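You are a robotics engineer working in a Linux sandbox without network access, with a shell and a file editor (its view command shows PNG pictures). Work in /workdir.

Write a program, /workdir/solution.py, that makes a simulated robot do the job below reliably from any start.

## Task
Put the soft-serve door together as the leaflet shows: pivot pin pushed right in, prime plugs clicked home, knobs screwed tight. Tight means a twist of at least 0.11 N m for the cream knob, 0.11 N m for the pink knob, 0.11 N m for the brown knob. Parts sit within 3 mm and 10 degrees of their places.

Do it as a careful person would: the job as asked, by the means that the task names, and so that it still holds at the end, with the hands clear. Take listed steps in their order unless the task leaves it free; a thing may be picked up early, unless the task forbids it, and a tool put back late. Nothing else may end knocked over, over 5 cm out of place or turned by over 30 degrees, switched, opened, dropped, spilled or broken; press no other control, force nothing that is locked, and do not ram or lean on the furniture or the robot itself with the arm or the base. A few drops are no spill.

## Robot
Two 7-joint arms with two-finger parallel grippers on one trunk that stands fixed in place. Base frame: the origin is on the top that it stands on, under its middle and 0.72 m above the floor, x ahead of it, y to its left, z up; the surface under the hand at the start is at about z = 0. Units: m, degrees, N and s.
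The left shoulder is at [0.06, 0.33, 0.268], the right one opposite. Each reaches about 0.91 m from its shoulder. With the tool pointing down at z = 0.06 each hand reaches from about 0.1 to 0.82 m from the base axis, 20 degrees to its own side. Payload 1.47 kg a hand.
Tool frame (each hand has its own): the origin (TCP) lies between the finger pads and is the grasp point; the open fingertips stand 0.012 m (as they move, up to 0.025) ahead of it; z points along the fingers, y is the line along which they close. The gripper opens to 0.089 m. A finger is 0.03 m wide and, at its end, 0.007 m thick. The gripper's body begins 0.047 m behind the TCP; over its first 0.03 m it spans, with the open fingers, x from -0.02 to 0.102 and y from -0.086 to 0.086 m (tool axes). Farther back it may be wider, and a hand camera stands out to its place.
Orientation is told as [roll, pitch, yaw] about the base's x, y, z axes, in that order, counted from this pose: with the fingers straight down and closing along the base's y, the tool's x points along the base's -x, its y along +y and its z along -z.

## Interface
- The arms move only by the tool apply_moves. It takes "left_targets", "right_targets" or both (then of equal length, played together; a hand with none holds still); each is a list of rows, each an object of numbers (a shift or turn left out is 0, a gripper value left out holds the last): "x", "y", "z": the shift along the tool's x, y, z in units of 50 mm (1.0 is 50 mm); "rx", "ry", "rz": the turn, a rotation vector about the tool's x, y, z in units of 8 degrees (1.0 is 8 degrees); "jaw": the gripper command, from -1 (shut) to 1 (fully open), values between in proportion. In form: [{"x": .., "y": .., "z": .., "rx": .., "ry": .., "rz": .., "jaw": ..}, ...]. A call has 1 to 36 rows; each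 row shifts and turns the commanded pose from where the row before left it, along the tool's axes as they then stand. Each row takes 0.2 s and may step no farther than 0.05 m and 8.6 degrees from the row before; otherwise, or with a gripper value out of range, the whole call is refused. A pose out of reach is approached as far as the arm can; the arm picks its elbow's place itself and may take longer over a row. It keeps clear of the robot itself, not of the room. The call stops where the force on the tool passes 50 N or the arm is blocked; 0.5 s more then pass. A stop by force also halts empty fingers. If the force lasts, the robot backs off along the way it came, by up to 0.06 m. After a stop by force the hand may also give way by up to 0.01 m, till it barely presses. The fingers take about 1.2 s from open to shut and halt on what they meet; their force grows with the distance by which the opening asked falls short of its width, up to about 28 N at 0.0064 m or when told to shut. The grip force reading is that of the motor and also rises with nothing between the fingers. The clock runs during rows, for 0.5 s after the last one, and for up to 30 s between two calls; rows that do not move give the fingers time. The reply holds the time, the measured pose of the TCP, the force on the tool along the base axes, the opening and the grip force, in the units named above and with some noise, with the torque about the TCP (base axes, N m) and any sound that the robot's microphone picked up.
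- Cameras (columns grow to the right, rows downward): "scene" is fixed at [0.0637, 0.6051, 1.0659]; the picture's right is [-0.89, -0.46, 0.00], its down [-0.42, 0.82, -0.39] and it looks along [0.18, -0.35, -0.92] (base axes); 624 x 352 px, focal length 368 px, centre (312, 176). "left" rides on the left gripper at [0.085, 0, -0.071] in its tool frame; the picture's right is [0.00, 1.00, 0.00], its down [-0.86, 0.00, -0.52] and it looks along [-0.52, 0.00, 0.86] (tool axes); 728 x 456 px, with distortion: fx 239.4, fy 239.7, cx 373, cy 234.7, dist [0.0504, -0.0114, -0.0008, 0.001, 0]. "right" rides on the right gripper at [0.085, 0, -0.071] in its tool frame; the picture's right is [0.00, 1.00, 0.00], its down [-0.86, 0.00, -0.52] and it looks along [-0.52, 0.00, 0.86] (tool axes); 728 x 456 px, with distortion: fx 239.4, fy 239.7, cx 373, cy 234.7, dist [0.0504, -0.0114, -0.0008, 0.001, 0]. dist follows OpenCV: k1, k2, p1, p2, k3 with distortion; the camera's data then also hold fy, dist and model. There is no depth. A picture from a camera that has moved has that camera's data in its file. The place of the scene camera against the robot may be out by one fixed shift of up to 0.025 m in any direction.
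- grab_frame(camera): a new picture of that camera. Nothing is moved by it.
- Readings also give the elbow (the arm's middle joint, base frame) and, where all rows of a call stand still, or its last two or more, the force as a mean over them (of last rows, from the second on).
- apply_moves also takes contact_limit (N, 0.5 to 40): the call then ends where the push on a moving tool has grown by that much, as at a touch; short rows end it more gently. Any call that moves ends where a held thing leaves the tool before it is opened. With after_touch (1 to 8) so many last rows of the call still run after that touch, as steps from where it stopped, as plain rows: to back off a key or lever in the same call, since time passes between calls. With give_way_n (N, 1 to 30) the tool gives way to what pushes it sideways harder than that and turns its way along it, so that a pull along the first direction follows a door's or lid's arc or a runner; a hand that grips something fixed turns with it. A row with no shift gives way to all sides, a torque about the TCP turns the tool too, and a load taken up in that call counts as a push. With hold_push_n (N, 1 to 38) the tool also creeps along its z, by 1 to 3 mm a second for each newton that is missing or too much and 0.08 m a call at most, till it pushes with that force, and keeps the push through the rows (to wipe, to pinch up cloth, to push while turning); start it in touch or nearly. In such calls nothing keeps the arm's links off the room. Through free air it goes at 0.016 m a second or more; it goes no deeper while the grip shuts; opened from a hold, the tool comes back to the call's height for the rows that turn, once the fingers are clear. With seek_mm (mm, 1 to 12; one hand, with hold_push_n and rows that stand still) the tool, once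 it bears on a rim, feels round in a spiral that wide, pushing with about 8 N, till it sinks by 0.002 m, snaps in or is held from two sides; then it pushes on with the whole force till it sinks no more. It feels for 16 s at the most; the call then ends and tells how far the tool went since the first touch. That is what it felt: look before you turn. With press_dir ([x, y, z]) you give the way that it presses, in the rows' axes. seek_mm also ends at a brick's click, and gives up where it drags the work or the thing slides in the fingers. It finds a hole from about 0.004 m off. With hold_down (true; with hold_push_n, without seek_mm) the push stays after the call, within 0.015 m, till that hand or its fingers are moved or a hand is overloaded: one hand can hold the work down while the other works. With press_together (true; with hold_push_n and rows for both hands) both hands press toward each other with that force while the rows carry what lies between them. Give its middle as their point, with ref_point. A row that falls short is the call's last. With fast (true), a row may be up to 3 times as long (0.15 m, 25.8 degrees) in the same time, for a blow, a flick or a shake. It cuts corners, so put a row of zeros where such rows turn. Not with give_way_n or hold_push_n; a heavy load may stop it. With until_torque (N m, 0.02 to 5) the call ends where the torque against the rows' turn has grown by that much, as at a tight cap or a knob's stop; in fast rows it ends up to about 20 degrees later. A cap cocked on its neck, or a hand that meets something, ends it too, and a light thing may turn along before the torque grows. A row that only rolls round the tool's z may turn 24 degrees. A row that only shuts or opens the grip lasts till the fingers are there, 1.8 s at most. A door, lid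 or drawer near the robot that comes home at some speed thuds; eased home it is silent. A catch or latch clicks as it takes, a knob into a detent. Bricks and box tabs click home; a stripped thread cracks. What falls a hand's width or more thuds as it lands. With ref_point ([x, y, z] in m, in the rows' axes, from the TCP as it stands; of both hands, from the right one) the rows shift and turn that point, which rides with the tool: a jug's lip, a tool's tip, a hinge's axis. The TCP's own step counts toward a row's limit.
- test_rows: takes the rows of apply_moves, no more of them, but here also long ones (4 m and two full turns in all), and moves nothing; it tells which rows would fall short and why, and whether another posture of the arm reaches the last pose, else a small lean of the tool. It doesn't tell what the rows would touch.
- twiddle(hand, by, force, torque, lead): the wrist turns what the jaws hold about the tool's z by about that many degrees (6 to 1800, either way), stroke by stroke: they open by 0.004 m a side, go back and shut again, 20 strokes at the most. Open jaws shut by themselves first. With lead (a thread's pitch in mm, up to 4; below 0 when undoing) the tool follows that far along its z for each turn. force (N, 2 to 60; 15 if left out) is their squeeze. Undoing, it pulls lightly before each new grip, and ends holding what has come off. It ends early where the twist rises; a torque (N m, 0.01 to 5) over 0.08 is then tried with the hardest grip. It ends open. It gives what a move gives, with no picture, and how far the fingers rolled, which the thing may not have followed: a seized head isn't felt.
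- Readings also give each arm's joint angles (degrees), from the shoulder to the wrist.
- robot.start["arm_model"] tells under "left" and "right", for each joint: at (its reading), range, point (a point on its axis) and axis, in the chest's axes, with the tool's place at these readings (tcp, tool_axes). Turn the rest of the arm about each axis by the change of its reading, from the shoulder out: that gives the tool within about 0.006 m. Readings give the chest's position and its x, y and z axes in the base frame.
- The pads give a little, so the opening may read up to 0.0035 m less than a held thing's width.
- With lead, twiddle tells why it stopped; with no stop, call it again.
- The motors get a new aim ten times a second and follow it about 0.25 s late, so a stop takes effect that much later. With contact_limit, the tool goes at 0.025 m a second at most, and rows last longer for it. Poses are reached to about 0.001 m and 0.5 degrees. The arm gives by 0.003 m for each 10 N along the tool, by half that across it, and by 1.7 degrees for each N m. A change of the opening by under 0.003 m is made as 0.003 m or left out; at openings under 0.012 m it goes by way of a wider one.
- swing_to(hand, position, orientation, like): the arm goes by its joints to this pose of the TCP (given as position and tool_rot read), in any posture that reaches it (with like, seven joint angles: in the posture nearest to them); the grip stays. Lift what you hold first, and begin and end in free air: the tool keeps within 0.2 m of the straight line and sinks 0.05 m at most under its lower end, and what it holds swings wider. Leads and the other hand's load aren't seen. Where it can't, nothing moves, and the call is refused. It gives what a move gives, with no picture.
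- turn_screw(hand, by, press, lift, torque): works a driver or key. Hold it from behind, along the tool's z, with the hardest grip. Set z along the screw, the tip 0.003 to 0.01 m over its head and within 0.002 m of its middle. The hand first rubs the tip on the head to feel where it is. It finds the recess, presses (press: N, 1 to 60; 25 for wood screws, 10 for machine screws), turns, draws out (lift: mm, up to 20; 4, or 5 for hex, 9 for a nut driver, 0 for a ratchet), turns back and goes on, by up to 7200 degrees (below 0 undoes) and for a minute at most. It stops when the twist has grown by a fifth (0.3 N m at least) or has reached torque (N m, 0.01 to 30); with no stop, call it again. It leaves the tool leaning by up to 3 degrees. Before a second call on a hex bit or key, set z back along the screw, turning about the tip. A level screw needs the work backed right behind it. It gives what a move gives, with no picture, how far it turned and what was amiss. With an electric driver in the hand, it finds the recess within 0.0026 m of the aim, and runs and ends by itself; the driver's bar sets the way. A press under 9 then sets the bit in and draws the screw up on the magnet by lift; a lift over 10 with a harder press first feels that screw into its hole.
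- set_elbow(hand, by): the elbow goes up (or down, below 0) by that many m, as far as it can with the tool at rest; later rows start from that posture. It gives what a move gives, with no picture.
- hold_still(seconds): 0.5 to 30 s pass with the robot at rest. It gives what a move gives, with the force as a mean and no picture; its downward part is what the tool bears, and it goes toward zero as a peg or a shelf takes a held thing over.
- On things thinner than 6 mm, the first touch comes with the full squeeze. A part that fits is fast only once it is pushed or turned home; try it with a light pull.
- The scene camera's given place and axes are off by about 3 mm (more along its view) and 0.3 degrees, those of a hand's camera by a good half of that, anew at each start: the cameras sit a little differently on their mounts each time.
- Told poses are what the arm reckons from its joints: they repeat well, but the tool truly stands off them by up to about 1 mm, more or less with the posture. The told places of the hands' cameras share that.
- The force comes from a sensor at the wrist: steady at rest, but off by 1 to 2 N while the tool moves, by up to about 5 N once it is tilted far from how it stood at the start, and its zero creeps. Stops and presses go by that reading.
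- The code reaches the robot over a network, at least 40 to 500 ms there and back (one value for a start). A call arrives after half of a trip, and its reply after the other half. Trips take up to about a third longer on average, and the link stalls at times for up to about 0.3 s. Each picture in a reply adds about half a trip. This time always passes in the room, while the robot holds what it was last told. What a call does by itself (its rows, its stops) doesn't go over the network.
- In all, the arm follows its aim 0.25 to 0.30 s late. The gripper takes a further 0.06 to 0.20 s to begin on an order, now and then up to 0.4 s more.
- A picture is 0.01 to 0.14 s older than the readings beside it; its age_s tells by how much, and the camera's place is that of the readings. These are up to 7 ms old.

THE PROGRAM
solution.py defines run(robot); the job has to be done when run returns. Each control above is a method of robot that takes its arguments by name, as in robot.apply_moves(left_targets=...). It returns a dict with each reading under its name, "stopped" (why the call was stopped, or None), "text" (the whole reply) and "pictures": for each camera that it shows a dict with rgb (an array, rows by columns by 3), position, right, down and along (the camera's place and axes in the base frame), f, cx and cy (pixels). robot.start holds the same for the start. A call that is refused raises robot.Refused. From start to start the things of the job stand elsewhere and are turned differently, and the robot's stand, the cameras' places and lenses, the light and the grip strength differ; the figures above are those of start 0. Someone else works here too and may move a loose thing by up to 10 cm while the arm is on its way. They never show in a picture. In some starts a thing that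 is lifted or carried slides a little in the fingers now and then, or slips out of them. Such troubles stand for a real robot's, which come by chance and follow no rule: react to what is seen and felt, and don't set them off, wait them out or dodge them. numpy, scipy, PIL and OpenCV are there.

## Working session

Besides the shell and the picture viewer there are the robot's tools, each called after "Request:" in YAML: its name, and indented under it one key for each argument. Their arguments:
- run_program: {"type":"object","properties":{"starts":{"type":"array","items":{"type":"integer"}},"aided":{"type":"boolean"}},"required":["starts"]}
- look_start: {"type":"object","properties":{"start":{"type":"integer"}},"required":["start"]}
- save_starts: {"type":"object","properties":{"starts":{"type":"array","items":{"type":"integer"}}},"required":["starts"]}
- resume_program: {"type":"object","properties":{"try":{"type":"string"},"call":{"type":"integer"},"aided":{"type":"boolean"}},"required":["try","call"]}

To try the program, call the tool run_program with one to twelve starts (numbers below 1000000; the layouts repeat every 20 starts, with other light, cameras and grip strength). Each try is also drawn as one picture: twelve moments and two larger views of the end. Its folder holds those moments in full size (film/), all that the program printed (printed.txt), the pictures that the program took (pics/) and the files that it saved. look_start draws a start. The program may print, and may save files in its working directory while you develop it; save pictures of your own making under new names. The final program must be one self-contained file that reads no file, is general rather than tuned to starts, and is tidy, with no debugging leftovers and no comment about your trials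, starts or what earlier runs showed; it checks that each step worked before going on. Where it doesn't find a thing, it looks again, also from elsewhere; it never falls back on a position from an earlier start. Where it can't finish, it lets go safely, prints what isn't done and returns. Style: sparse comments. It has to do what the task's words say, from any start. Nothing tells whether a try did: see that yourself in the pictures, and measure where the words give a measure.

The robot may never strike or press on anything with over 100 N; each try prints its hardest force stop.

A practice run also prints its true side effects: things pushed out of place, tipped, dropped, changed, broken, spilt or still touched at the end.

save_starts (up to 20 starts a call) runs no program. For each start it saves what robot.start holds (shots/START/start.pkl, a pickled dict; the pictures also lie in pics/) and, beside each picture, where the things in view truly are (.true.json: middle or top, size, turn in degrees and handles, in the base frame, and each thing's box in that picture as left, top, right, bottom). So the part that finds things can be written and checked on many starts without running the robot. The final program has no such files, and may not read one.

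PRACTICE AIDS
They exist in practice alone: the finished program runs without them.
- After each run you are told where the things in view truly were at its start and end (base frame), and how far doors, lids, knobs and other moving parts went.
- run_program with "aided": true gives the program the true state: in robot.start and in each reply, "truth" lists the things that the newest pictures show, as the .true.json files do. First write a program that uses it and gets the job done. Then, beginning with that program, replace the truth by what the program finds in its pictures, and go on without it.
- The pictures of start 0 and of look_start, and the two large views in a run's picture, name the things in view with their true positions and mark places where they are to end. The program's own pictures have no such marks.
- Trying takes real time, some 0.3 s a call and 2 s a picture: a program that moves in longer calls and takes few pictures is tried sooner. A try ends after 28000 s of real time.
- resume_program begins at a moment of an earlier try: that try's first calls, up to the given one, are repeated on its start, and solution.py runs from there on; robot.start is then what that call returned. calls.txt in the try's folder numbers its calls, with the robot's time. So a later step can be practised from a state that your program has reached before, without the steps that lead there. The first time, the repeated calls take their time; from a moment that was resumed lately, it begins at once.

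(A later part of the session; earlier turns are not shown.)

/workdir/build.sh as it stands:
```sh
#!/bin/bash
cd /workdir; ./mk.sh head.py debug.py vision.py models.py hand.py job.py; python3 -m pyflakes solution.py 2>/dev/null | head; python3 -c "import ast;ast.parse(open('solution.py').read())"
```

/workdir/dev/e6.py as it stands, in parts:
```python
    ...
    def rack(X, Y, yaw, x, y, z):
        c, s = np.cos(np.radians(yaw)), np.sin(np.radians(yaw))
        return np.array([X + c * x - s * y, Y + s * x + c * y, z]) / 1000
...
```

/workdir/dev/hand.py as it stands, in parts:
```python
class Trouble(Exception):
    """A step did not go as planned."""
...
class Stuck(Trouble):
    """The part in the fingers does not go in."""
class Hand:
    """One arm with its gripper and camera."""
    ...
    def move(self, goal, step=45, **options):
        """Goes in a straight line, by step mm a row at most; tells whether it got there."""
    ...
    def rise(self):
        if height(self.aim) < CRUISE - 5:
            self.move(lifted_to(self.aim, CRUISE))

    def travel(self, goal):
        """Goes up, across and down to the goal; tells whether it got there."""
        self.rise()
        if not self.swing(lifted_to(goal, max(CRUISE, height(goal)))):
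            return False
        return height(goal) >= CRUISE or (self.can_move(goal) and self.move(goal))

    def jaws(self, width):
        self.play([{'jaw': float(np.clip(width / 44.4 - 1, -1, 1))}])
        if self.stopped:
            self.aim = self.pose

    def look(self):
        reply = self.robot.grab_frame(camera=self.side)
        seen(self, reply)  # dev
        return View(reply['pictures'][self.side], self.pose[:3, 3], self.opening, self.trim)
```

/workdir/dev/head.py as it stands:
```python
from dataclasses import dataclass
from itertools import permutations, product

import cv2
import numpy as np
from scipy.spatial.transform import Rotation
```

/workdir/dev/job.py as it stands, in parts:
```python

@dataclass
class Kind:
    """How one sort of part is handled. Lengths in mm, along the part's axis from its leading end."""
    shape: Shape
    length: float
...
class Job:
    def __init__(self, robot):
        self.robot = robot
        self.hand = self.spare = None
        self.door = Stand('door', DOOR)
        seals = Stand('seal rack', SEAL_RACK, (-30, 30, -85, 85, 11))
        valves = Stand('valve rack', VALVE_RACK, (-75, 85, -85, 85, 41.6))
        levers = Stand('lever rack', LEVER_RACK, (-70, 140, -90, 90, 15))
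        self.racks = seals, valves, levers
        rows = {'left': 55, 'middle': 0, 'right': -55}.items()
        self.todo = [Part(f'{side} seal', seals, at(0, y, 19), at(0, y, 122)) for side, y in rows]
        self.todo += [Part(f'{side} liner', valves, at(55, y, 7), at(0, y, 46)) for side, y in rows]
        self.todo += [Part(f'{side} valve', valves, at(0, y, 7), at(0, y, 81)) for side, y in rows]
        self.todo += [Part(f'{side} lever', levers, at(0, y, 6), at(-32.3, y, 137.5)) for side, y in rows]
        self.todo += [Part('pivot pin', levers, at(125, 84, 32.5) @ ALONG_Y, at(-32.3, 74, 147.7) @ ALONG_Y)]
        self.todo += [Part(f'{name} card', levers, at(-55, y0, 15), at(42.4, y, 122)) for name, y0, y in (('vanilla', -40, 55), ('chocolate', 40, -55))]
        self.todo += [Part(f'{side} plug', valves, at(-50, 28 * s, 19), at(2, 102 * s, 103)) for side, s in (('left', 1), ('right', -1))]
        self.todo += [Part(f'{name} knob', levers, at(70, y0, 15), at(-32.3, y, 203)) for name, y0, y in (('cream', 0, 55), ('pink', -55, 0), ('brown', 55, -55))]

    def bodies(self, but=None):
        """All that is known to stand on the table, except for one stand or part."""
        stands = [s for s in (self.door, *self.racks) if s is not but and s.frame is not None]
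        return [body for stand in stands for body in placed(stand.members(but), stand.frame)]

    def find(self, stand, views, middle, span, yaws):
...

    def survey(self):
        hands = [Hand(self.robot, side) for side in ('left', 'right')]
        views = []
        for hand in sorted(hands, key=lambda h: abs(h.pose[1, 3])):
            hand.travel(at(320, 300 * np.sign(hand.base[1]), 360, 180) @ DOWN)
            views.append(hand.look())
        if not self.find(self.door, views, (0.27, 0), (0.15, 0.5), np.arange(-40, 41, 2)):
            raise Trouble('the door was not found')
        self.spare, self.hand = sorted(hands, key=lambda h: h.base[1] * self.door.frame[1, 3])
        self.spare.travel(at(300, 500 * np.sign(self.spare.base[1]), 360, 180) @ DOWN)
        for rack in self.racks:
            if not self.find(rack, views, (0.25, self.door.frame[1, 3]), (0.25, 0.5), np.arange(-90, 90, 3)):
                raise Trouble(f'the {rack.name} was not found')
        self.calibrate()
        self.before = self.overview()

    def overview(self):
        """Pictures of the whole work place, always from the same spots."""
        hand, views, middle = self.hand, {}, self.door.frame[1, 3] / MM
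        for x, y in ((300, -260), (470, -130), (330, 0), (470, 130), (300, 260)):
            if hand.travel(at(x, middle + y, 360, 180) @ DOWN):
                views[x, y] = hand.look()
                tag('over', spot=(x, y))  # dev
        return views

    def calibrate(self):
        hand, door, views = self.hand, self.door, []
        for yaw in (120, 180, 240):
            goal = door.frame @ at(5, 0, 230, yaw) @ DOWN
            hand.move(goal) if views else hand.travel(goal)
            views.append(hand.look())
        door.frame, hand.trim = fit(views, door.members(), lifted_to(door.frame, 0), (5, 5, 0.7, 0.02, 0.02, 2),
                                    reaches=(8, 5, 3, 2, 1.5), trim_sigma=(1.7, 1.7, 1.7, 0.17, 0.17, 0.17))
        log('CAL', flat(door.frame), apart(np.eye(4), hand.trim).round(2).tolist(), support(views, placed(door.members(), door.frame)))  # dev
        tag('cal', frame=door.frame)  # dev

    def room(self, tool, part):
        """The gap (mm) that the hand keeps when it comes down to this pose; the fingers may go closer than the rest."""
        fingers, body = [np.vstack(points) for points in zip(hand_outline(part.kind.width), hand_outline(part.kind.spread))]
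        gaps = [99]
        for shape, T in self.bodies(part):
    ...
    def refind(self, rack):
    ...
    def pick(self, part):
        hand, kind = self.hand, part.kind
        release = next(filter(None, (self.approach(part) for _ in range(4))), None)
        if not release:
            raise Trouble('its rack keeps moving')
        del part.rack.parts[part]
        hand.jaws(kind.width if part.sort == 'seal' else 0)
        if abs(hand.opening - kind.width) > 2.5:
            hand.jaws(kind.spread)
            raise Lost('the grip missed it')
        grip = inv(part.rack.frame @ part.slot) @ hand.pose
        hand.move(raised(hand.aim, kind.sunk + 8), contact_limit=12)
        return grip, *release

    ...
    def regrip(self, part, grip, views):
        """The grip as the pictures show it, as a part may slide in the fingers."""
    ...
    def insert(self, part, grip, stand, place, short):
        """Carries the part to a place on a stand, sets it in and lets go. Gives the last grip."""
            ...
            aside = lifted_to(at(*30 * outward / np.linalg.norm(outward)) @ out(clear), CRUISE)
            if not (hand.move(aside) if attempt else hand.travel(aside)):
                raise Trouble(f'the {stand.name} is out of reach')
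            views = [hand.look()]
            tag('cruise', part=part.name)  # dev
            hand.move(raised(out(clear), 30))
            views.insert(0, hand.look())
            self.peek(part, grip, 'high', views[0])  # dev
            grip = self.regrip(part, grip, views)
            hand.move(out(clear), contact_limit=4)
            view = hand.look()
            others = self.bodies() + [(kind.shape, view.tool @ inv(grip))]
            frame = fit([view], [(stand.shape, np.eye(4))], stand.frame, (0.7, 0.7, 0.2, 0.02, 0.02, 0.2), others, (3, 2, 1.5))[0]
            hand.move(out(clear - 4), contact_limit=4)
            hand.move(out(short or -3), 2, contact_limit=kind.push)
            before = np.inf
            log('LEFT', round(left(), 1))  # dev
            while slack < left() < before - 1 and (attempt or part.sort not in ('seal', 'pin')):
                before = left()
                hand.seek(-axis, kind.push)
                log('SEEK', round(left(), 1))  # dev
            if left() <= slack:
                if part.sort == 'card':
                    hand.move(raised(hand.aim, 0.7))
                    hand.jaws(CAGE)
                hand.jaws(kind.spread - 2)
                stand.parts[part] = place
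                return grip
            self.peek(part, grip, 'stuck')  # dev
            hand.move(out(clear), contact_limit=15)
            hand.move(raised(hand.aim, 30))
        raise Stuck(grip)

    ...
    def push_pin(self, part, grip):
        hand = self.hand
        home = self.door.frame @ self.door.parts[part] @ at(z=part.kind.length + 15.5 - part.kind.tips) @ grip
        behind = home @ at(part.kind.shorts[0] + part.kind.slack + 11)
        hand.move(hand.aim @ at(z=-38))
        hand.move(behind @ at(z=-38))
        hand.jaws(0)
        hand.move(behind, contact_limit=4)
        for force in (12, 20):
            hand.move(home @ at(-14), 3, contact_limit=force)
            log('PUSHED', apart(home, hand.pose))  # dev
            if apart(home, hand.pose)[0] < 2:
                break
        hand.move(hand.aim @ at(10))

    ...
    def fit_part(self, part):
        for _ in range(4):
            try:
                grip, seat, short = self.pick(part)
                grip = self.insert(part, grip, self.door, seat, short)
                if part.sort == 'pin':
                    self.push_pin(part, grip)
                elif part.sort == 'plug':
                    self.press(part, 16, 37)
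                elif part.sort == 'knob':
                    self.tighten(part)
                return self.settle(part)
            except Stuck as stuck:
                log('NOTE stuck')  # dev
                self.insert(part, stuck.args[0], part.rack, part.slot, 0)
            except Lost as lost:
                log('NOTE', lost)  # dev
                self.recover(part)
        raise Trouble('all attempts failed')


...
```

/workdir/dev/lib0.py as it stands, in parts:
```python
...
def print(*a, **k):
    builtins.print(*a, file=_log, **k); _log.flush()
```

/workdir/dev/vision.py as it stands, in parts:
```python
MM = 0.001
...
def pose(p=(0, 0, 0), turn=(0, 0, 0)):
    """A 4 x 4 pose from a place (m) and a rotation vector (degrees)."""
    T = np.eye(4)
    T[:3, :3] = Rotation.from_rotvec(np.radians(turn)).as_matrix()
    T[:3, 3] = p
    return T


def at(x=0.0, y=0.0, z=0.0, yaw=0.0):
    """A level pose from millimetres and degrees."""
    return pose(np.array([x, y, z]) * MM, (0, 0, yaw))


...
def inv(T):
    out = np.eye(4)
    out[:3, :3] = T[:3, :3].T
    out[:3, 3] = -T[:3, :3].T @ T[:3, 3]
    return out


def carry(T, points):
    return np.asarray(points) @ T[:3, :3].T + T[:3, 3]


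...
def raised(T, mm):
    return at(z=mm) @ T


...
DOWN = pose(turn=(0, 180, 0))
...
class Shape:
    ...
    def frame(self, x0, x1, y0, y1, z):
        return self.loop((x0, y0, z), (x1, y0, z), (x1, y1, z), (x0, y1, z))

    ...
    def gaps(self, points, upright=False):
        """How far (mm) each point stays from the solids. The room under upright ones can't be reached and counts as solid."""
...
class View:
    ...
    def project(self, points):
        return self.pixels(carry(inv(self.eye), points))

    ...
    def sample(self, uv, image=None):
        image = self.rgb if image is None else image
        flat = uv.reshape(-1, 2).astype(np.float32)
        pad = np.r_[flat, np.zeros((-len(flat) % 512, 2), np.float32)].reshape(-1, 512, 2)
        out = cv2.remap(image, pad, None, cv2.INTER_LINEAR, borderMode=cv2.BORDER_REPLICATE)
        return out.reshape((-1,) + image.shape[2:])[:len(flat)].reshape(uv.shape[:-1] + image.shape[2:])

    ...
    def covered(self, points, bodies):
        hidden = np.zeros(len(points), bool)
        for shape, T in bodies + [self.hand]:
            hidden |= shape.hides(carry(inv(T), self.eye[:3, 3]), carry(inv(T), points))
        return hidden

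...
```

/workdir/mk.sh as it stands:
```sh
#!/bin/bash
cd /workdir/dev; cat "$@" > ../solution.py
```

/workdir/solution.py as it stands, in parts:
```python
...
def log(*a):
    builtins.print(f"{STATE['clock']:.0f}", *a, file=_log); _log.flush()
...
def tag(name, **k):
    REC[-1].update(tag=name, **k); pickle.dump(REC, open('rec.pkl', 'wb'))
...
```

```bash
cd /workdir; cat dev/hand.py dev/search.py tmp/t16.py tmp/d.py tmp/on.py dev/e22.py tmp/t13.py; cat sm.sh
```

```text
class Trouble(Exception):
    """A step did not go as planned."""


class Lost(Trouble):
    """A part is not where it should be."""


class Stuck(Trouble):
    """The part in the fingers does not go in."""


class Hand:
    """One arm with its gripper and camera."""

    def __init__(self, robot, side):
        self.robot, self.side = robot, side
        model = robot.start['arm_model'][side]
        chest = np.array(robot.start['chest position'])
        self.zero, self.limits = np.array(model['at']), np.array(model['range'])
        self.pivots = np.array(model['point']) + chest
        self.axes = np.array(model['axis']) / np.linalg.norm(model['axis'], axis=1)[:, None]
        self.rest = pose(np.array(model['tcp']) + chest)
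        self.rest[:3, :3] = np.array(model['tool_axes']).T
        self.base = self.pivots[0, :2]
        self.trim = np.eye(4)
        self.note(robot.start)
        self.aim = self.pose

    def note(self, reply):
        self.pose = pose(reply[self.side + '_position'])
        self.pose[:3, :3] = Rotation.from_euler('xyz', reply[self.side + '_tool_rot'], degrees=True).as_matrix() @ DOWN[:3, :3]
        self.opening = reply[self.side + '_opening'] / MM
        self.stopped, self.text = reply.get('stopped'), reply.get('text', '')
        note(self, reply)  # dev
        if self.stopped and 'left the tool' in self.stopped:
            self.aim = self.pose
            raise Lost('it slipped out of the fingers')

    def chain(self, joints):
        T, points, axes = np.eye(4), [], []
        for p, a, angle in zip(self.pivots, self.axes, joints - self.zero):
            points.append(carry(T, p))
            axes.append(T[:3, :3] @ a)
            T = T @ pose(p, a * angle) @ pose(-p)
        return T @ self.rest, np.array(points), np.array(axes)

    def posture(self, goal):
        """Joint angles that reach the goal with the elbow upright."""
        out = goal[:2, 3] - self.base
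        q = np.array([np.degrees(np.arctan2(out[1], out[0])) * self.axes[0, 2], -10, 0, 110, 0, 80, 0.0])
        q[6] = apart(self.chain(q)[0], goal)[3:] @ (self.rest[:3, :3].T @ self.axes[6])
        free = [0, 1, 3, 4, 5, 6]
        for _ in range(60):
            T, points, axes = self.chain(q)
            miss = np.r_[goal[:3, 3] - T[:3, 3], 0.3 * T[:3, :3] @ np.radians(apart(T, goal)[3:])]
            if np.linalg.norm(miss) < 2e-4:
                break
            J = np.vstack([np.cross(axes, T[:3, 3] - points).T, 0.3 * axes.T])[:, free]
            step = np.degrees(np.linalg.solve(J.T @ J + 1e-4 * np.eye(6), J.T @ miss))
            q[free] += step * min(1, 15 / np.abs(step).max())
        q[6] = (q[6] + 180) % 360 - 180
        return q

    def reaches(self, goal):
        q = self.posture(goal)
        margin = np.array([5, 5, 5, 2.5, 5, 5, 15])
        camera = carry(goal, (0.1, 0, -0.06))[:2]
        return (np.all((q > self.limits[:, 0] + margin) & (q < self.limits[:, 1] - margin))
                and np.abs(apart(self.chain(q)[0], goal)).max() < 1 and np.linalg.norm(camera - self.base) > 0.17)

    def swing(self, goal):
        angles = Rotation.from_matrix((goal @ DOWN)[:3, :3]).as_euler('xyz', degrees=True)
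        try:
            self.note(self.robot.swing_to(hand=self.side, position=goal[:3, 3].tolist(), orientation=angles.tolist(),
                                          like=self.posture(goal).tolist()))
        except self.robot.Refused:
            log('REFUSED', brief(goal))  # dev
            return False
        self.aim = self.pose if self.stopped else goal
        return not self.stopped

    def rows(self, goal, step=45):
        way = apart(self.aim, goal)
        n = min(36, int(max(np.linalg.norm(way[:3]) / step, np.linalg.norm(way[3:]) / 8)) + 1)
        poses = [self.aim @ nudge(way * i / n) for i in range(n + 1)]
        return [dict(zip(('x', 'y', 'z', 'rx', 'ry', 'rz'), (apart(a, b) / (50, 50, 50, 8, 8, 8)).tolist()))
                for a, b in zip(poses, poses[1:])]

    def play(self, rows, **options):
        self.note(self.robot.apply_moves(**{self.side + '_targets': rows}, **options))

    def can_move(self, goal):
        return 'fall short' not in self.robot.test_rows(**{self.side + '_targets': self.rows(goal)})['text']

    def move(self, goal, step=45, **options):
        """Goes in a straight line, by step mm a row at most; tells whether it got there."""
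        start, way = self.aim, apart(self.aim, goal)
        self.play(self.rows(goal, step), **options)
        if not self.stopped and 'out of reach' not in self.text:
            self.aim = goal
            return True
        if "row's line" in self.text:
            self.aim = start @ nudge(way * (apart(start, self.pose)[:3] @ way[:3]) / max(way[:3] @ way[:3], 1e-6))
        else:
            self.aim = self.pose
        return False

    def seek(self, direction, push):
        """Feels round for the opening while pushing along a direction of the base frame."""
        self.play([{}] * 3, hold_push_n=push, seek_mm=3, press_dir=(self.aim[:3, :3].T @ direction).tolist())
        self.aim = self.pose

    def lean_on(self, force):
        """Pushes along the tool for a moment, giving way to the sides."""
        self.play([{}] * 6, hold_push_n=force, give_way_n=3)
        self.aim = self.pose

    def rise(self):
        if height(self.aim) < CRUISE - 5:
            self.move(lifted_to(self.aim, CRUISE))

    def travel(self, goal):
        """Goes up, across and down to the goal; tells whether it got there."""
        self.rise()
        if not self.swing(lifted_to(goal, max(CRUISE, height(goal)))):
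            return False
        return height(goal) >= CRUISE or (self.can_move(goal) and self.move(goal))

    def jaws(self, width):
        self.play([{'jaw': float(np.clip(width / 44.4 - 1, -1, 1))}])
        if self.stopped:
            self.aim = self.pose

    def look(self):
        reply = self.robot.grab_frame(camera=self.side)
        seen(self, reply)  # dev
        return View(reply['pictures'][self.side], self.pose[:3, 3], self.opening, self.trim)


def novelty(before, now):
    """For each pixel, how surely it shows something that the earlier picture from the same spot doesn't."""
    h, w = now.rgb.shape[:2]
    rays = now.rays(np.stack(np.meshgrid(np.arange(w), np.arange(h)), -1))
    ground = now.eye[:3, 3] + rays * (0.05 - now.eye[2, 3]) / np.minimum(rays[:, 2:], -0.1)
    old, near = before.sample(before.project(ground).reshape(h, w, 2)), np.ones((3, 3))
    change = np.maximum(cv2.erode(old, near) - now.rgb, now.rgb - cv2.dilate(old, near)).max(2) / (old.mean(2) + 0.15)
    return cv2.dilate(np.clip((change - 0.04) / 0.08, 0, 1) * (1 - greenness(now.rgb)), near)


def newcomers(views, news, bodies, moved, middle):
    """Clouds of points that look new from all sides and aren't where parts were moved from or to, the largest first."""
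    points = np.mgrid[-60:600:5, -600:600:5, 3:170:6].reshape(3, -1).T * MM + (0, middle, 0)
    signs = []
    for view, new in zip(views, news):
        uv = view.project(points)
        signs.append(np.where(view.inside(uv), view.sample(uv, new), np.nan))
    keep = np.nansum(signs, 0) > 1.4
    points, signs = points[keep], np.array(signs)[:, keep]
    signs[[view.covered(points, bodies) for view in views]] = np.nan
    keep = np.nansum(signs, 0) - 2 * np.nansum(1 - signs, 0) > 1.2
    for shape, T in moved:
        keep &= shape.gaps(carry(inv(T), points)) > 7
    points, clouds = points[keep], []
    while len(points) > 5 and len(clouds) < 6:
        distance = np.linalg.norm(points[:, None] - points[::len(points) // 300 + 1], axis=2)
        near = distance[:, (distance < 0.03).sum(0).argmax()] < 0.06
        clouds.append(points[near])
        points = points[~near]
    return clouds


def rate(views, maps, shape, turns, places):
    """How well the shape's edges match the direction maps, for many poses at once."""
    step = (len(shape.marks) + 2 * len(shape.flanks)) // 48 + 1
    marks, flanks = shape.marks[::step], shape.flanks[::step]
    axis = turns[:, None, :, 2]
    centres = places[:, None] + axis * flanks[:, 3:4] * MM
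    fixed = places[:, None] + marks[:, :3] @ turns.transpose(0, 2, 1) * MM
    tangents = np.concatenate([marks[:, 3:] @ turns.transpose(0, 2, 1), axis.repeat(2 * len(flanks), 1)], 1)
    score = 0
    for view, directed in zip(views, maps):
        side = np.cross(axis, places[:, None] - view.eye[:3, 3])
        side = side / np.linalg.norm(side, axis=2, keepdims=True) * flanks[:, 2:3] * MM
        local = carry(inv(view.eye), np.concatenate([fixed, centres + side, centres - side], 1)).astype(np.float32)
        along = (tangents @ view.eye[:3, :3]).astype(np.float32)
        du, dv = np.moveaxis(along[..., :2] - local[..., :2] * along[..., 2:] / local[..., 2:], -1, 0)
        u, v = np.moveaxis(np.rint(view.pixels(local)).astype(int), -1, 0)
        k = np.rint(np.arctan2(-dv, du) * 8 / np.pi).astype(int) % 8
        score = score + directed[k, v.clip(0, directed.shape[1] - 1), u.clip(0, directed.shape[2] - 1)].mean(1)
    return score


def guess_poses(views, maps, shape, length, cloud):
    """The poses of a shape that reach into the cloud and match best, from many tried at random and then improved."""
    rng, count = np.random.default_rng(0), 30000
    angles = np.c_[rng.uniform(0, 360, count), rng.normal(90, 25, count), rng.uniform(0, 360, count)]
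    angles[::8, 1] = np.degrees(np.arccos(rng.uniform(-1, 1, len(angles[::8]))))
    turns = Rotation.from_euler('ZYZ', angles, degrees=True).as_matrix()
    places = rng.choice(cloud, count) - turns[:, :, 2] * rng.uniform(0, length * MM, (count, 1))
    scores = np.concatenate([rate(views, maps, shape, turns[i:i + 5000], places[i:i + 5000]) for i in range(0, count, 5000)])
    for keep, mm in ((300, 5), (200, 4), (120, 3), (80, 3), (60, 2), (40, 2), (30, 1)):
        best = np.argsort(-scores)[:keep]
        twist = rng.normal(0, mm / (length / 2 + 15), (keep, 24, 3)) * (1, 1, 3)
        shift = rng.normal(0, 0.7 * mm * MM, (keep, 24, 3))
        twist[:, 0] = shift[:, 0] = 0
        tried = turns[best, None] @ Rotation.from_rotvec(twist.reshape(-1, 3)).as_matrix().reshape(keep, -1, 3, 3)
        spots = places[best, None] + shift + (turns[best, None] - tried)[..., 2] * length / 2 * MM
        rated = rate(views, maps, shape, tried.reshape(-1, 3, 3), spots.reshape(-1, 3)).reshape(keep, -1)
        won = np.arange(keep), rated.argmax(1)
        turns, places, scores = tried[won], spots[won], rated[won]
    return [(scores[i], np.r_[np.c_[turns[i], places[i]], [[0, 0, 0, 1]]]) for i in np.argsort(-scores)]
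exec(open('/workdir/tmp/d.py').read())
import sys
LEN=dict(seal=4,liner=90,valve=82,lever=71,pin=174,card=60,plug=40,knob=48)
ims=[]
for run in ('039_start41','039_start45','039_start48','039_start54'):
    S=sets(run); 
    for k in range(1,len(S)):
        t0=time.time(); sort=S[k]['lost'].split()[-1]
        pairs=[(view(S[k-1]['views'][s]),view(S[k]['views'][s])) for s in S[k]['views'] if s in S[k-1]['views']]
        a,b=bodies_of(S[k]['state']); _,b0=bodies_of(S[k-1]['state'])
        moved=[x for A,B in((b,b0),(b0,b)) for n,x in A.items() if n not in B or np.abs(B[n][1]-x[1]).max()>.02]
        views=[p[1] for p in pairs]; news=[novelty(*p) for p in pairs]
        cl=newcomers(views,news,a+list(b.values()),moved,S[k]['state']['frames']['door'][1,3])
        maps=[directions(v.rgb,n,1.2) for v,n in zip(views,news)]
        G=sorted([guess_poses(views,maps,SH[sort],LEN[sort],c)[0] for c in cl],key=lambda g:-g[0])
        def tr(s): return {tuple((np.array(t['centre'])*1000).round().astype(int).tolist())+(t['tilt'],) for r in s['views'].values() for t in r['truth'] if sort in t['name']}
        known=[carry(T,(0,0,0.02))*1000 for n,(sh,T) in b.items() if sort in n]
        new=[t for t in tr(S[k]) if all(np.linalg.norm(np.subtract(t[:2],o[:2]))>2 for o in list(tr(S[k-1]))+known)]
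        print(run[-2:],sort,new[:1],[(round(float(s),2),*(carry(T,(0,0,LEN[sort]/2e3))*1000).round().astype(int).tolist(),round(np.degrees(np.arccos(T[2,2])))) for s,T in G[:3]],round(time.time()-t0))
        if G:
            T=G[0][1]; c=carry(T,(0,0,LEN[sort]/2e3)); v=min(views,key=lambda v:np.linalg.norm(v.project(c[None])[0]-(373,150)))
            im=draw(v,[(SH[sort],T)],scale=2.5,crop=(240,200),centre=v.project(c[None])[0])
        else: im=np.zeros((200,240,3),'uint8')
        cv2.putText(im,run[-2:]+sort,(2,14),0,.5,(0,255,255),1); ims.append(im)
sheet(ims,8)
exec(open('/workdir/tmp/on.py').read())
RACK={'door':DOOR,'seal rack':SEAL_RACK,'valve rack':VALVE_RACK,'lever rack':LEVER_RACK}
def sets(run):
    out=[];cur={}
    for r in load(run):
        if r['tag']=='over':
            cur[r['spot']]=r
            if 'state' in r: out.append(dict(views=cur,state=r['state'],lost=r.get('lost'))); cur={}
    return out
def bodies_of(state):
    F=state['frames']
    return [(RACK[n],T) for n,T in F.items()], {p:(SH[p.split()[-1]],F[s]@T) for p,(s,T) in state['where'].items()}
import pickle, json, glob, time, re
for f in ('head','vision','models','search'): exec(open(f'/workdir/dev/{f}.py').read())
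np.set_printoptions(precision=2,suppress=True,linewidth=170)
def recview(r,trim=np.eye(4)):
    v=View(r['pic'],r['position'],r['opening']*1000,trim); v.raw=r['pic']['rgb']; return v
def flat(T): return np.r_[T[:3,3]*1000,heading(T)]
def draw(v,bodies,others=[],scale=2,crop=None,gamma=.7,centre=None):
    im=cv2.resize(np.ascontiguousarray((255*(v.raw[...,::-1]/255)**gamma).astype('uint8')),None,fx=scale,fy=scale,interpolation=cv2.INTER_CUBIC)
    pts=v.edges(bodies,others)[1] if bodies else []
    for u in pts: cv2.circle(im,tuple(np.round(((u+0.5)*scale-0.5)*16).astype(int)),10,(255,0,255),-1,cv2.LINE_AA,4)
    if crop is not None:
        w,h=crop; c=np.array(centre)*scale if centre is not None else ((np.min(pts,0)+np.max(pts,0))/2*scale).astype(int)
        x=int(np.clip(c[0]-w//2,0,im.shape[1]-w)); y=int(np.clip(c[1]-h//2,0,im.shape[0]-h)); im=im[y:y+h,x:x+w]
    return im
def sheet(ims,cols,path='/workdir/tmp/a.png'):
    ims=list(ims)
    while len(ims)%cols: ims.append(ims[0]*0)
    cv2.imwrite(path,np.vstack([np.hstack(ims[i:i+cols]) for i in range(0,len(ims),cols)]))
def load(run):
    rec=pickle.load(open(f'/workdir/runs/{run}/rec.pkl','rb'))
    files=[f for f in sorted(glob.glob(f'/workdir/runs/{run}/pics/*.png')) if '/000_' not in f]
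    for r,f in zip(rec,files): r['file']=f
    return rec
def view(r,trim=None):
    j=json.load(open(r['file'][:-4]+'.json')); j['rgb']=cv2.imread(r['file'])[...,::-1]
    v=View(j,r['tcp'],r['opening'],r['trim'] if trim is None else trim); v.raw=j['rgb']; return v
SH=dict(seal=SEAL,liner=LINER,valve=VALVE,lever=LEVER,pin=PIN,card=CARD,plug=PLUG,knob=KNOB)


def run(robot):
    job = Job(robot)
    job.survey(); tag('over', spot=REC[-1]['spot'], state=state(job))
    hand = job.hand
    rng = np.random.default_rng(int(abs(job.racks[0].frame[0, 3]) * 1e6))
    for i, part in enumerate(job.todo[:19]):
        log('PART', part.name)
        try:
            if i in (0, 3, 6, 9, 12, 13, 15, 18):
                try:
                    grip, seat, short = job.pick(part)
                    drop(job, part, grip, seat, rng)
                except Lost: pass
                robot.hold_still(seconds=4)
                hand.rise(); hand.jaws(89); job.overview(); tag('over', spot=REC[-1]['spot'], state=state(job), lost=part.name)
            elif i in (1, 2, 4, 5, 7, 10, 14):
                job.fit_part(part)
        except (Trouble, robot.Refused) as t:
            log('TROUBLE', t); hand.jaws(part.kind.spread)
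exec(open('/workdir/tmp/on.py').read())
for s in range(20,32):
    r=[r for r in load(f'033_start{s}') if r['tag']=='colour'][0]; v=view(r); F=r['frame']
    items=[(CARD,F@at(-55,y,15)) for y in(-40,40)]+[(KNOB,F@at(70,y,15)) for y in (0,-55,55)]
    out=[]
    for sh,T in items:
        spots=np.mgrid[0:1,-20:21:4,30:58:2] if sh is CARD else np.mgrid[-4:5:2,-4:5:2,36:41:2]
        p=carry(T,spots.reshape(3,-1).T*MM); ok=~v.covered(p,[b for b in items if b[1] is not T])
        c=np.median(v.sample(v.project(p))[ok],0); out.append(f"{c.sum():.2f}/{(c[0]-c[1])/c[0]:.2f}/{ok.mean():.1f}")
    print(s,out)
#!/bin/bash
# one line per part: sm.sh 021_start8
grep -E '^[0-9]+ (PART|GRIP|HELD|SLIDE|LEFT|SEEK|STANDS|YAW|RED|TOUCH|REFUSED|PUSHED|PRESSED|TIGHT|TROUBLE|NOTE)' /workdir/runs/$1/log.txt | sed -E 's/array//g; s/np.float64//g; s/[][(),]//g; s/ +/ /g; s/\. / /g; s/-0 /0 /g; s/^[0-9]+ //; s/HELD high/H/; s/GRIP 0 0 0 [0-9.]+ 0 [0-9.]+ *//; s/^LEFT/L/; s/^STANDS/S/; s/ None//; s/\.0 / /g' | awk '/^PART/{printf "\n%s %s:",substr($2,1,1),$3; next} {printf "%s|",$0}' | cut -c1-${W:-300}; echo
```

```bash
cd /workdir; cp dev/job.py dev/job_v2.py; python3 - <<'EOF'
import re
p='dev/job.py'; s=open(p).read()

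old=s[s.index("    def survey(self):"):s.index("    def calibrate(self):")]
new='''    def survey(self):
        """Finds the door and the racks, and chooses the nearer arm for the work."""
        hands, views, door = [Hand(self.robot, side) for side in ('left', 'right')], [], self.door
        for x, y in ((320, 300), (440, 220), (240, 420)):
            for hand in sorted(hands, key=lambda h: abs(h.pose[1, 3])):
                hand.travel(at(x, y * np.sign(hand.base[1]), 360, 180) @ DOWN)
                views.append(hand.look())
            if (self.find(door, views, (0.27, 0), (0.15, 0.5), np.arange(-40, 41, 2))
                    and all(self.find(rack, views, (0.25, door.frame[1, 3]), (0.25, 0.5), np.arange(-90, 90, 3)) for rack in self.racks)):
                break
        else:
            raise Trouble('the door or a rack was not found')
        self.spare, self.hand = sorted(hands, key=lambda h: h.base[1] * door.frame[1, 3])
        self.spare.travel(at(300, 500 * np.sign(self.spare.base[1]), 360, 180) @ DOWN)
        self.calibrate()
        self.sort_colours(self.racks[2])
        self.before = self.overview()

    def overview(self):
        """Pictures of the whole work place, always from the same spots."""
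        hand, views, middle = self.hand, {}, self.door.frame[1, 3] / MM
        for x, y in ((260, -300), (420, -200), (260, -120), (260, 120), (420, 200), (260, 300)):
            if hand.travel(at(x, middle + y, 360, 180) @ DOWN):
                views[x, y] = hand.look()
                tag('over', spot=(x, y))  # dev
        return views

    def sort_colours(self, rack):
        """Tells the cards and the knobs apart by their colours."""
        view, colours = self.refind(rack)[-1], {}
        named = {part.name: part for part in rack.parts}
        for sort, spots in (('card', np.mgrid[0:1, -20:21:4, 30:58:2]), ('knob', np.mgrid[-4:5:2, -4:5:2, 36:41:2])):
            colours[sort] = []
            for part in (part for part in rack.parts if part.sort == sort):
                points = carry(rack.frame @ part.slot, spots.reshape(3, -1).T * MM)
                rgb = np.median(view.sample(view.project(points))[~view.covered(points, self.bodies(part))], 0)
                colours[sort].append((rgb.sum(), 1 - rgb[1] / rgb[0], part.slot))
        chocolate, vanilla = sorted(colours['card'], key=lambda c: c[0])
        brown, *light = sorted(colours['knob'], key=lambda c: c[0])
        cream, pink = sorted(light, key=lambda c: c[1])
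        log('COLOURS', [(round(float(c[0]), 2), round(float(c[1]), 2), round(c[2][1, 3] / MM)) for c in (vanilla, chocolate, cream, pink, brown)])  # dev
        for name, found in (('vanilla card', vanilla), ('chocolate card', chocolate), ('cream knob', cream), ('pink knob', pink), ('brown knob', brown)):
            named[name].slot = rack.parts[named[name]] = found[2]

'''
s=s.replace(old,new)

s=s.replace("        self.hand = self.spare = None\n","        self.hand = self.spare = self.before = self.held = None\n")
s=s.replace("""        grip = inv(part.rack.frame @ part.slot) @ hand.pose
        hand.move(raised""","""        grip = inv(part.rack.frame @ part.slot) @ hand.pose
        self.held = part, grip
        hand.move(raised""")
s=s.replace("""            grip = self.regrip(part, grip, views)
""","""            grip = self.regrip(part, grip, views)
            self.held = part, grip
""")
s=s.replace("""                stand.parts[part] = place
                return grip""","""                stand.parts[part], self.held = place, None
                return grip""")
s=s.replace("raise Stuck(grip)","raise Stuck('it does not go in')")
s=s.replace("""            except Stuck as stuck:
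                log('NOTE stuck')  # dev
                self.insert(part, stuck.args[0], part.rack, part.slot, 0)
""","""            except Stuck:
                log('NOTE stuck')  # dev
                self.insert(*self.held, part.rack, part.slot, 0)
""")
s=s.replace("""        hand = self.hand
        for stand in (self.door, *self.racks):
            stand.parts.pop(part, None)
""","""        hand, self.held = self.hand, None
        for stand in (self.door, *self.racks):
            stand.parts.pop(part, None)
""")
old=s[s.index("def run(robot):"):]
new='''    def free_spots(self):
        """Bare places on the table beside the door, the roomiest first."""
        spots = [at(x, self.door.frame[1, 3] / MM + y) for x in range(200, 400, 30) for y in range(-330, 331, 30)]
        points = np.array([T[:3, 3] for T in spots])
        room = np.min([shape.gaps(carry(inv(T), points), True) for shape, T in self.bodies()], 0)
        return [spots[i] for i in np.argsort(-room) if room[i] > 80]

    def withdraw(self):
        """Sets down whatever is still in the fingers and takes the hand clear."""
        hand = self.hand
        if self.held:
            part, grip = self.held
            for spot in self.free_spots():
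                if hand.travel(raised(spot @ part.slot @ grip, 60)):
                    hand.move(raised(hand.aim, -100), contact_limit=3)
                    hand.jaws(part.kind.spread)
                    break
        hand.rise()
        hand.travel(self.door.frame @ at(90, 0, 360, 180) @ DOWN)


def run(robot):
    job = Job(robot)
    try:
        job.survey()
        while job.todo:
            log('PART', job.todo[0].name)  # dev
            job.fit_part(job.todo[0])
            job.todo.pop(0)
    except (Trouble, robot.Refused) as trouble:
        log('TROUBLE', trouble)  # dev
        print(f'Stopped before the {job.todo[0].name} was fitted: {trouble}.')
        print('Not done:', ', '.join(part.name for part in job.todo))
        job.hand.look(); tag('trouble', part=job.todo[0].name); job.hand.rise(); job.held or job.hand.jaws(89); job.overview()  # dev
    if job.hand:
        with suppress(Trouble, robot.Refused):
            job.withdraw()
'''
s=s.replace("\n\n"+old,"\n"+new)
open(p,'w').write(s)
open('dev/head.py','w').write('''"""Puts the soft-serve door together, working from the hand cameras' pictures."""
from contextlib import suppress
from dataclasses import dataclass
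from itertools import product

import cv2
import numpy as np
from scipy.spatial.transform import Rotation

''')
EOF
cat > final.sh <<'EOF'
#!/bin/bash
cd /workdir/dev; cat head.py vision.py models.py ${EXTRA} hand.py job.py | grep -v '# dev$' | cat -s | python3 -c "
import sys,re
s=sys.stdin.read()
s=re.sub(r'\n+(?=(def |class |@dataclass))','\n\n\n',s); s=s.replace('@dataclass\n\n\n','@dataclass\n')
s=re.sub(r'(\n {4,}[^\n]*\n)\n(?=[A-Z_]+ = )',r'\1\n\n',s)
open('../solution.py','w').write(s)"
cd ..; python3 -m pyflakes solution.py; python3 -c "import ast;ast.parse(open('solution.py').read())"; grep -nE '\b(log|tag|truth|seen|note)\(' solution.py | grep -v 'self.note\|hand.note\|def note'; wc -l solution.py
EOF
chmod +x final.sh; ./final.sh; ./build.sh; sed -n '/def fit_part/,$p' solution.py | head -40
```

```text
1112 solution.py
    def fit_part(self, part):
        for _ in range(4):
            try:
                grip, seat, short = self.pick(part)
                grip = self.insert(part, grip, self.door, seat, short)
                if part.sort == 'pin':
                    self.push_pin(part, grip)
                elif part.sort == 'plug':
                    self.press(part, 16, 37)
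                elif part.sort == 'knob':
                    self.tighten(part)
                return self.settle(part)
            except Stuck:
                log('NOTE stuck')  # dev
                self.insert(*self.held, part.rack, part.slot, 0)
            except Lost as lost:
                log('NOTE', lost)  # dev
                self.recover(part)
        raise Trouble('all attempts failed')

    def free_spots(self):
        """Bare places on the table beside the door, the roomiest first."""
        spots = [at(x, self.door.frame[1, 3] / MM + y) for x in range(200, 400, 30) for y in range(-330, 331, 30)]
        points = np.array([T[:3, 3] for T in spots])
        room = np.min([shape.gaps(carry(inv(T), points), True) for shape, T in self.bodies()], 0)
        return [spots[i] for i in np.argsort(-room) if room[i] > 80]

    def withdraw(self):
        """Sets down whatever is still in the fingers and takes the hand clear."""
        hand = self.hand
        if self.held:
            part, grip = self.held
            for spot in self.free_spots():
                if hand.travel(raised(spot @ part.slot @ grip, 60)):
                    hand.move(raised(hand.aim, -100), contact_limit=3)
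                    hand.jaws(part.kind.spread)
                    break
        hand.rise()
        hand.travel(self.door.frame @ at(90, 0, 360, 180) @ DOWN)
python3.13: No module named pyflakes
```

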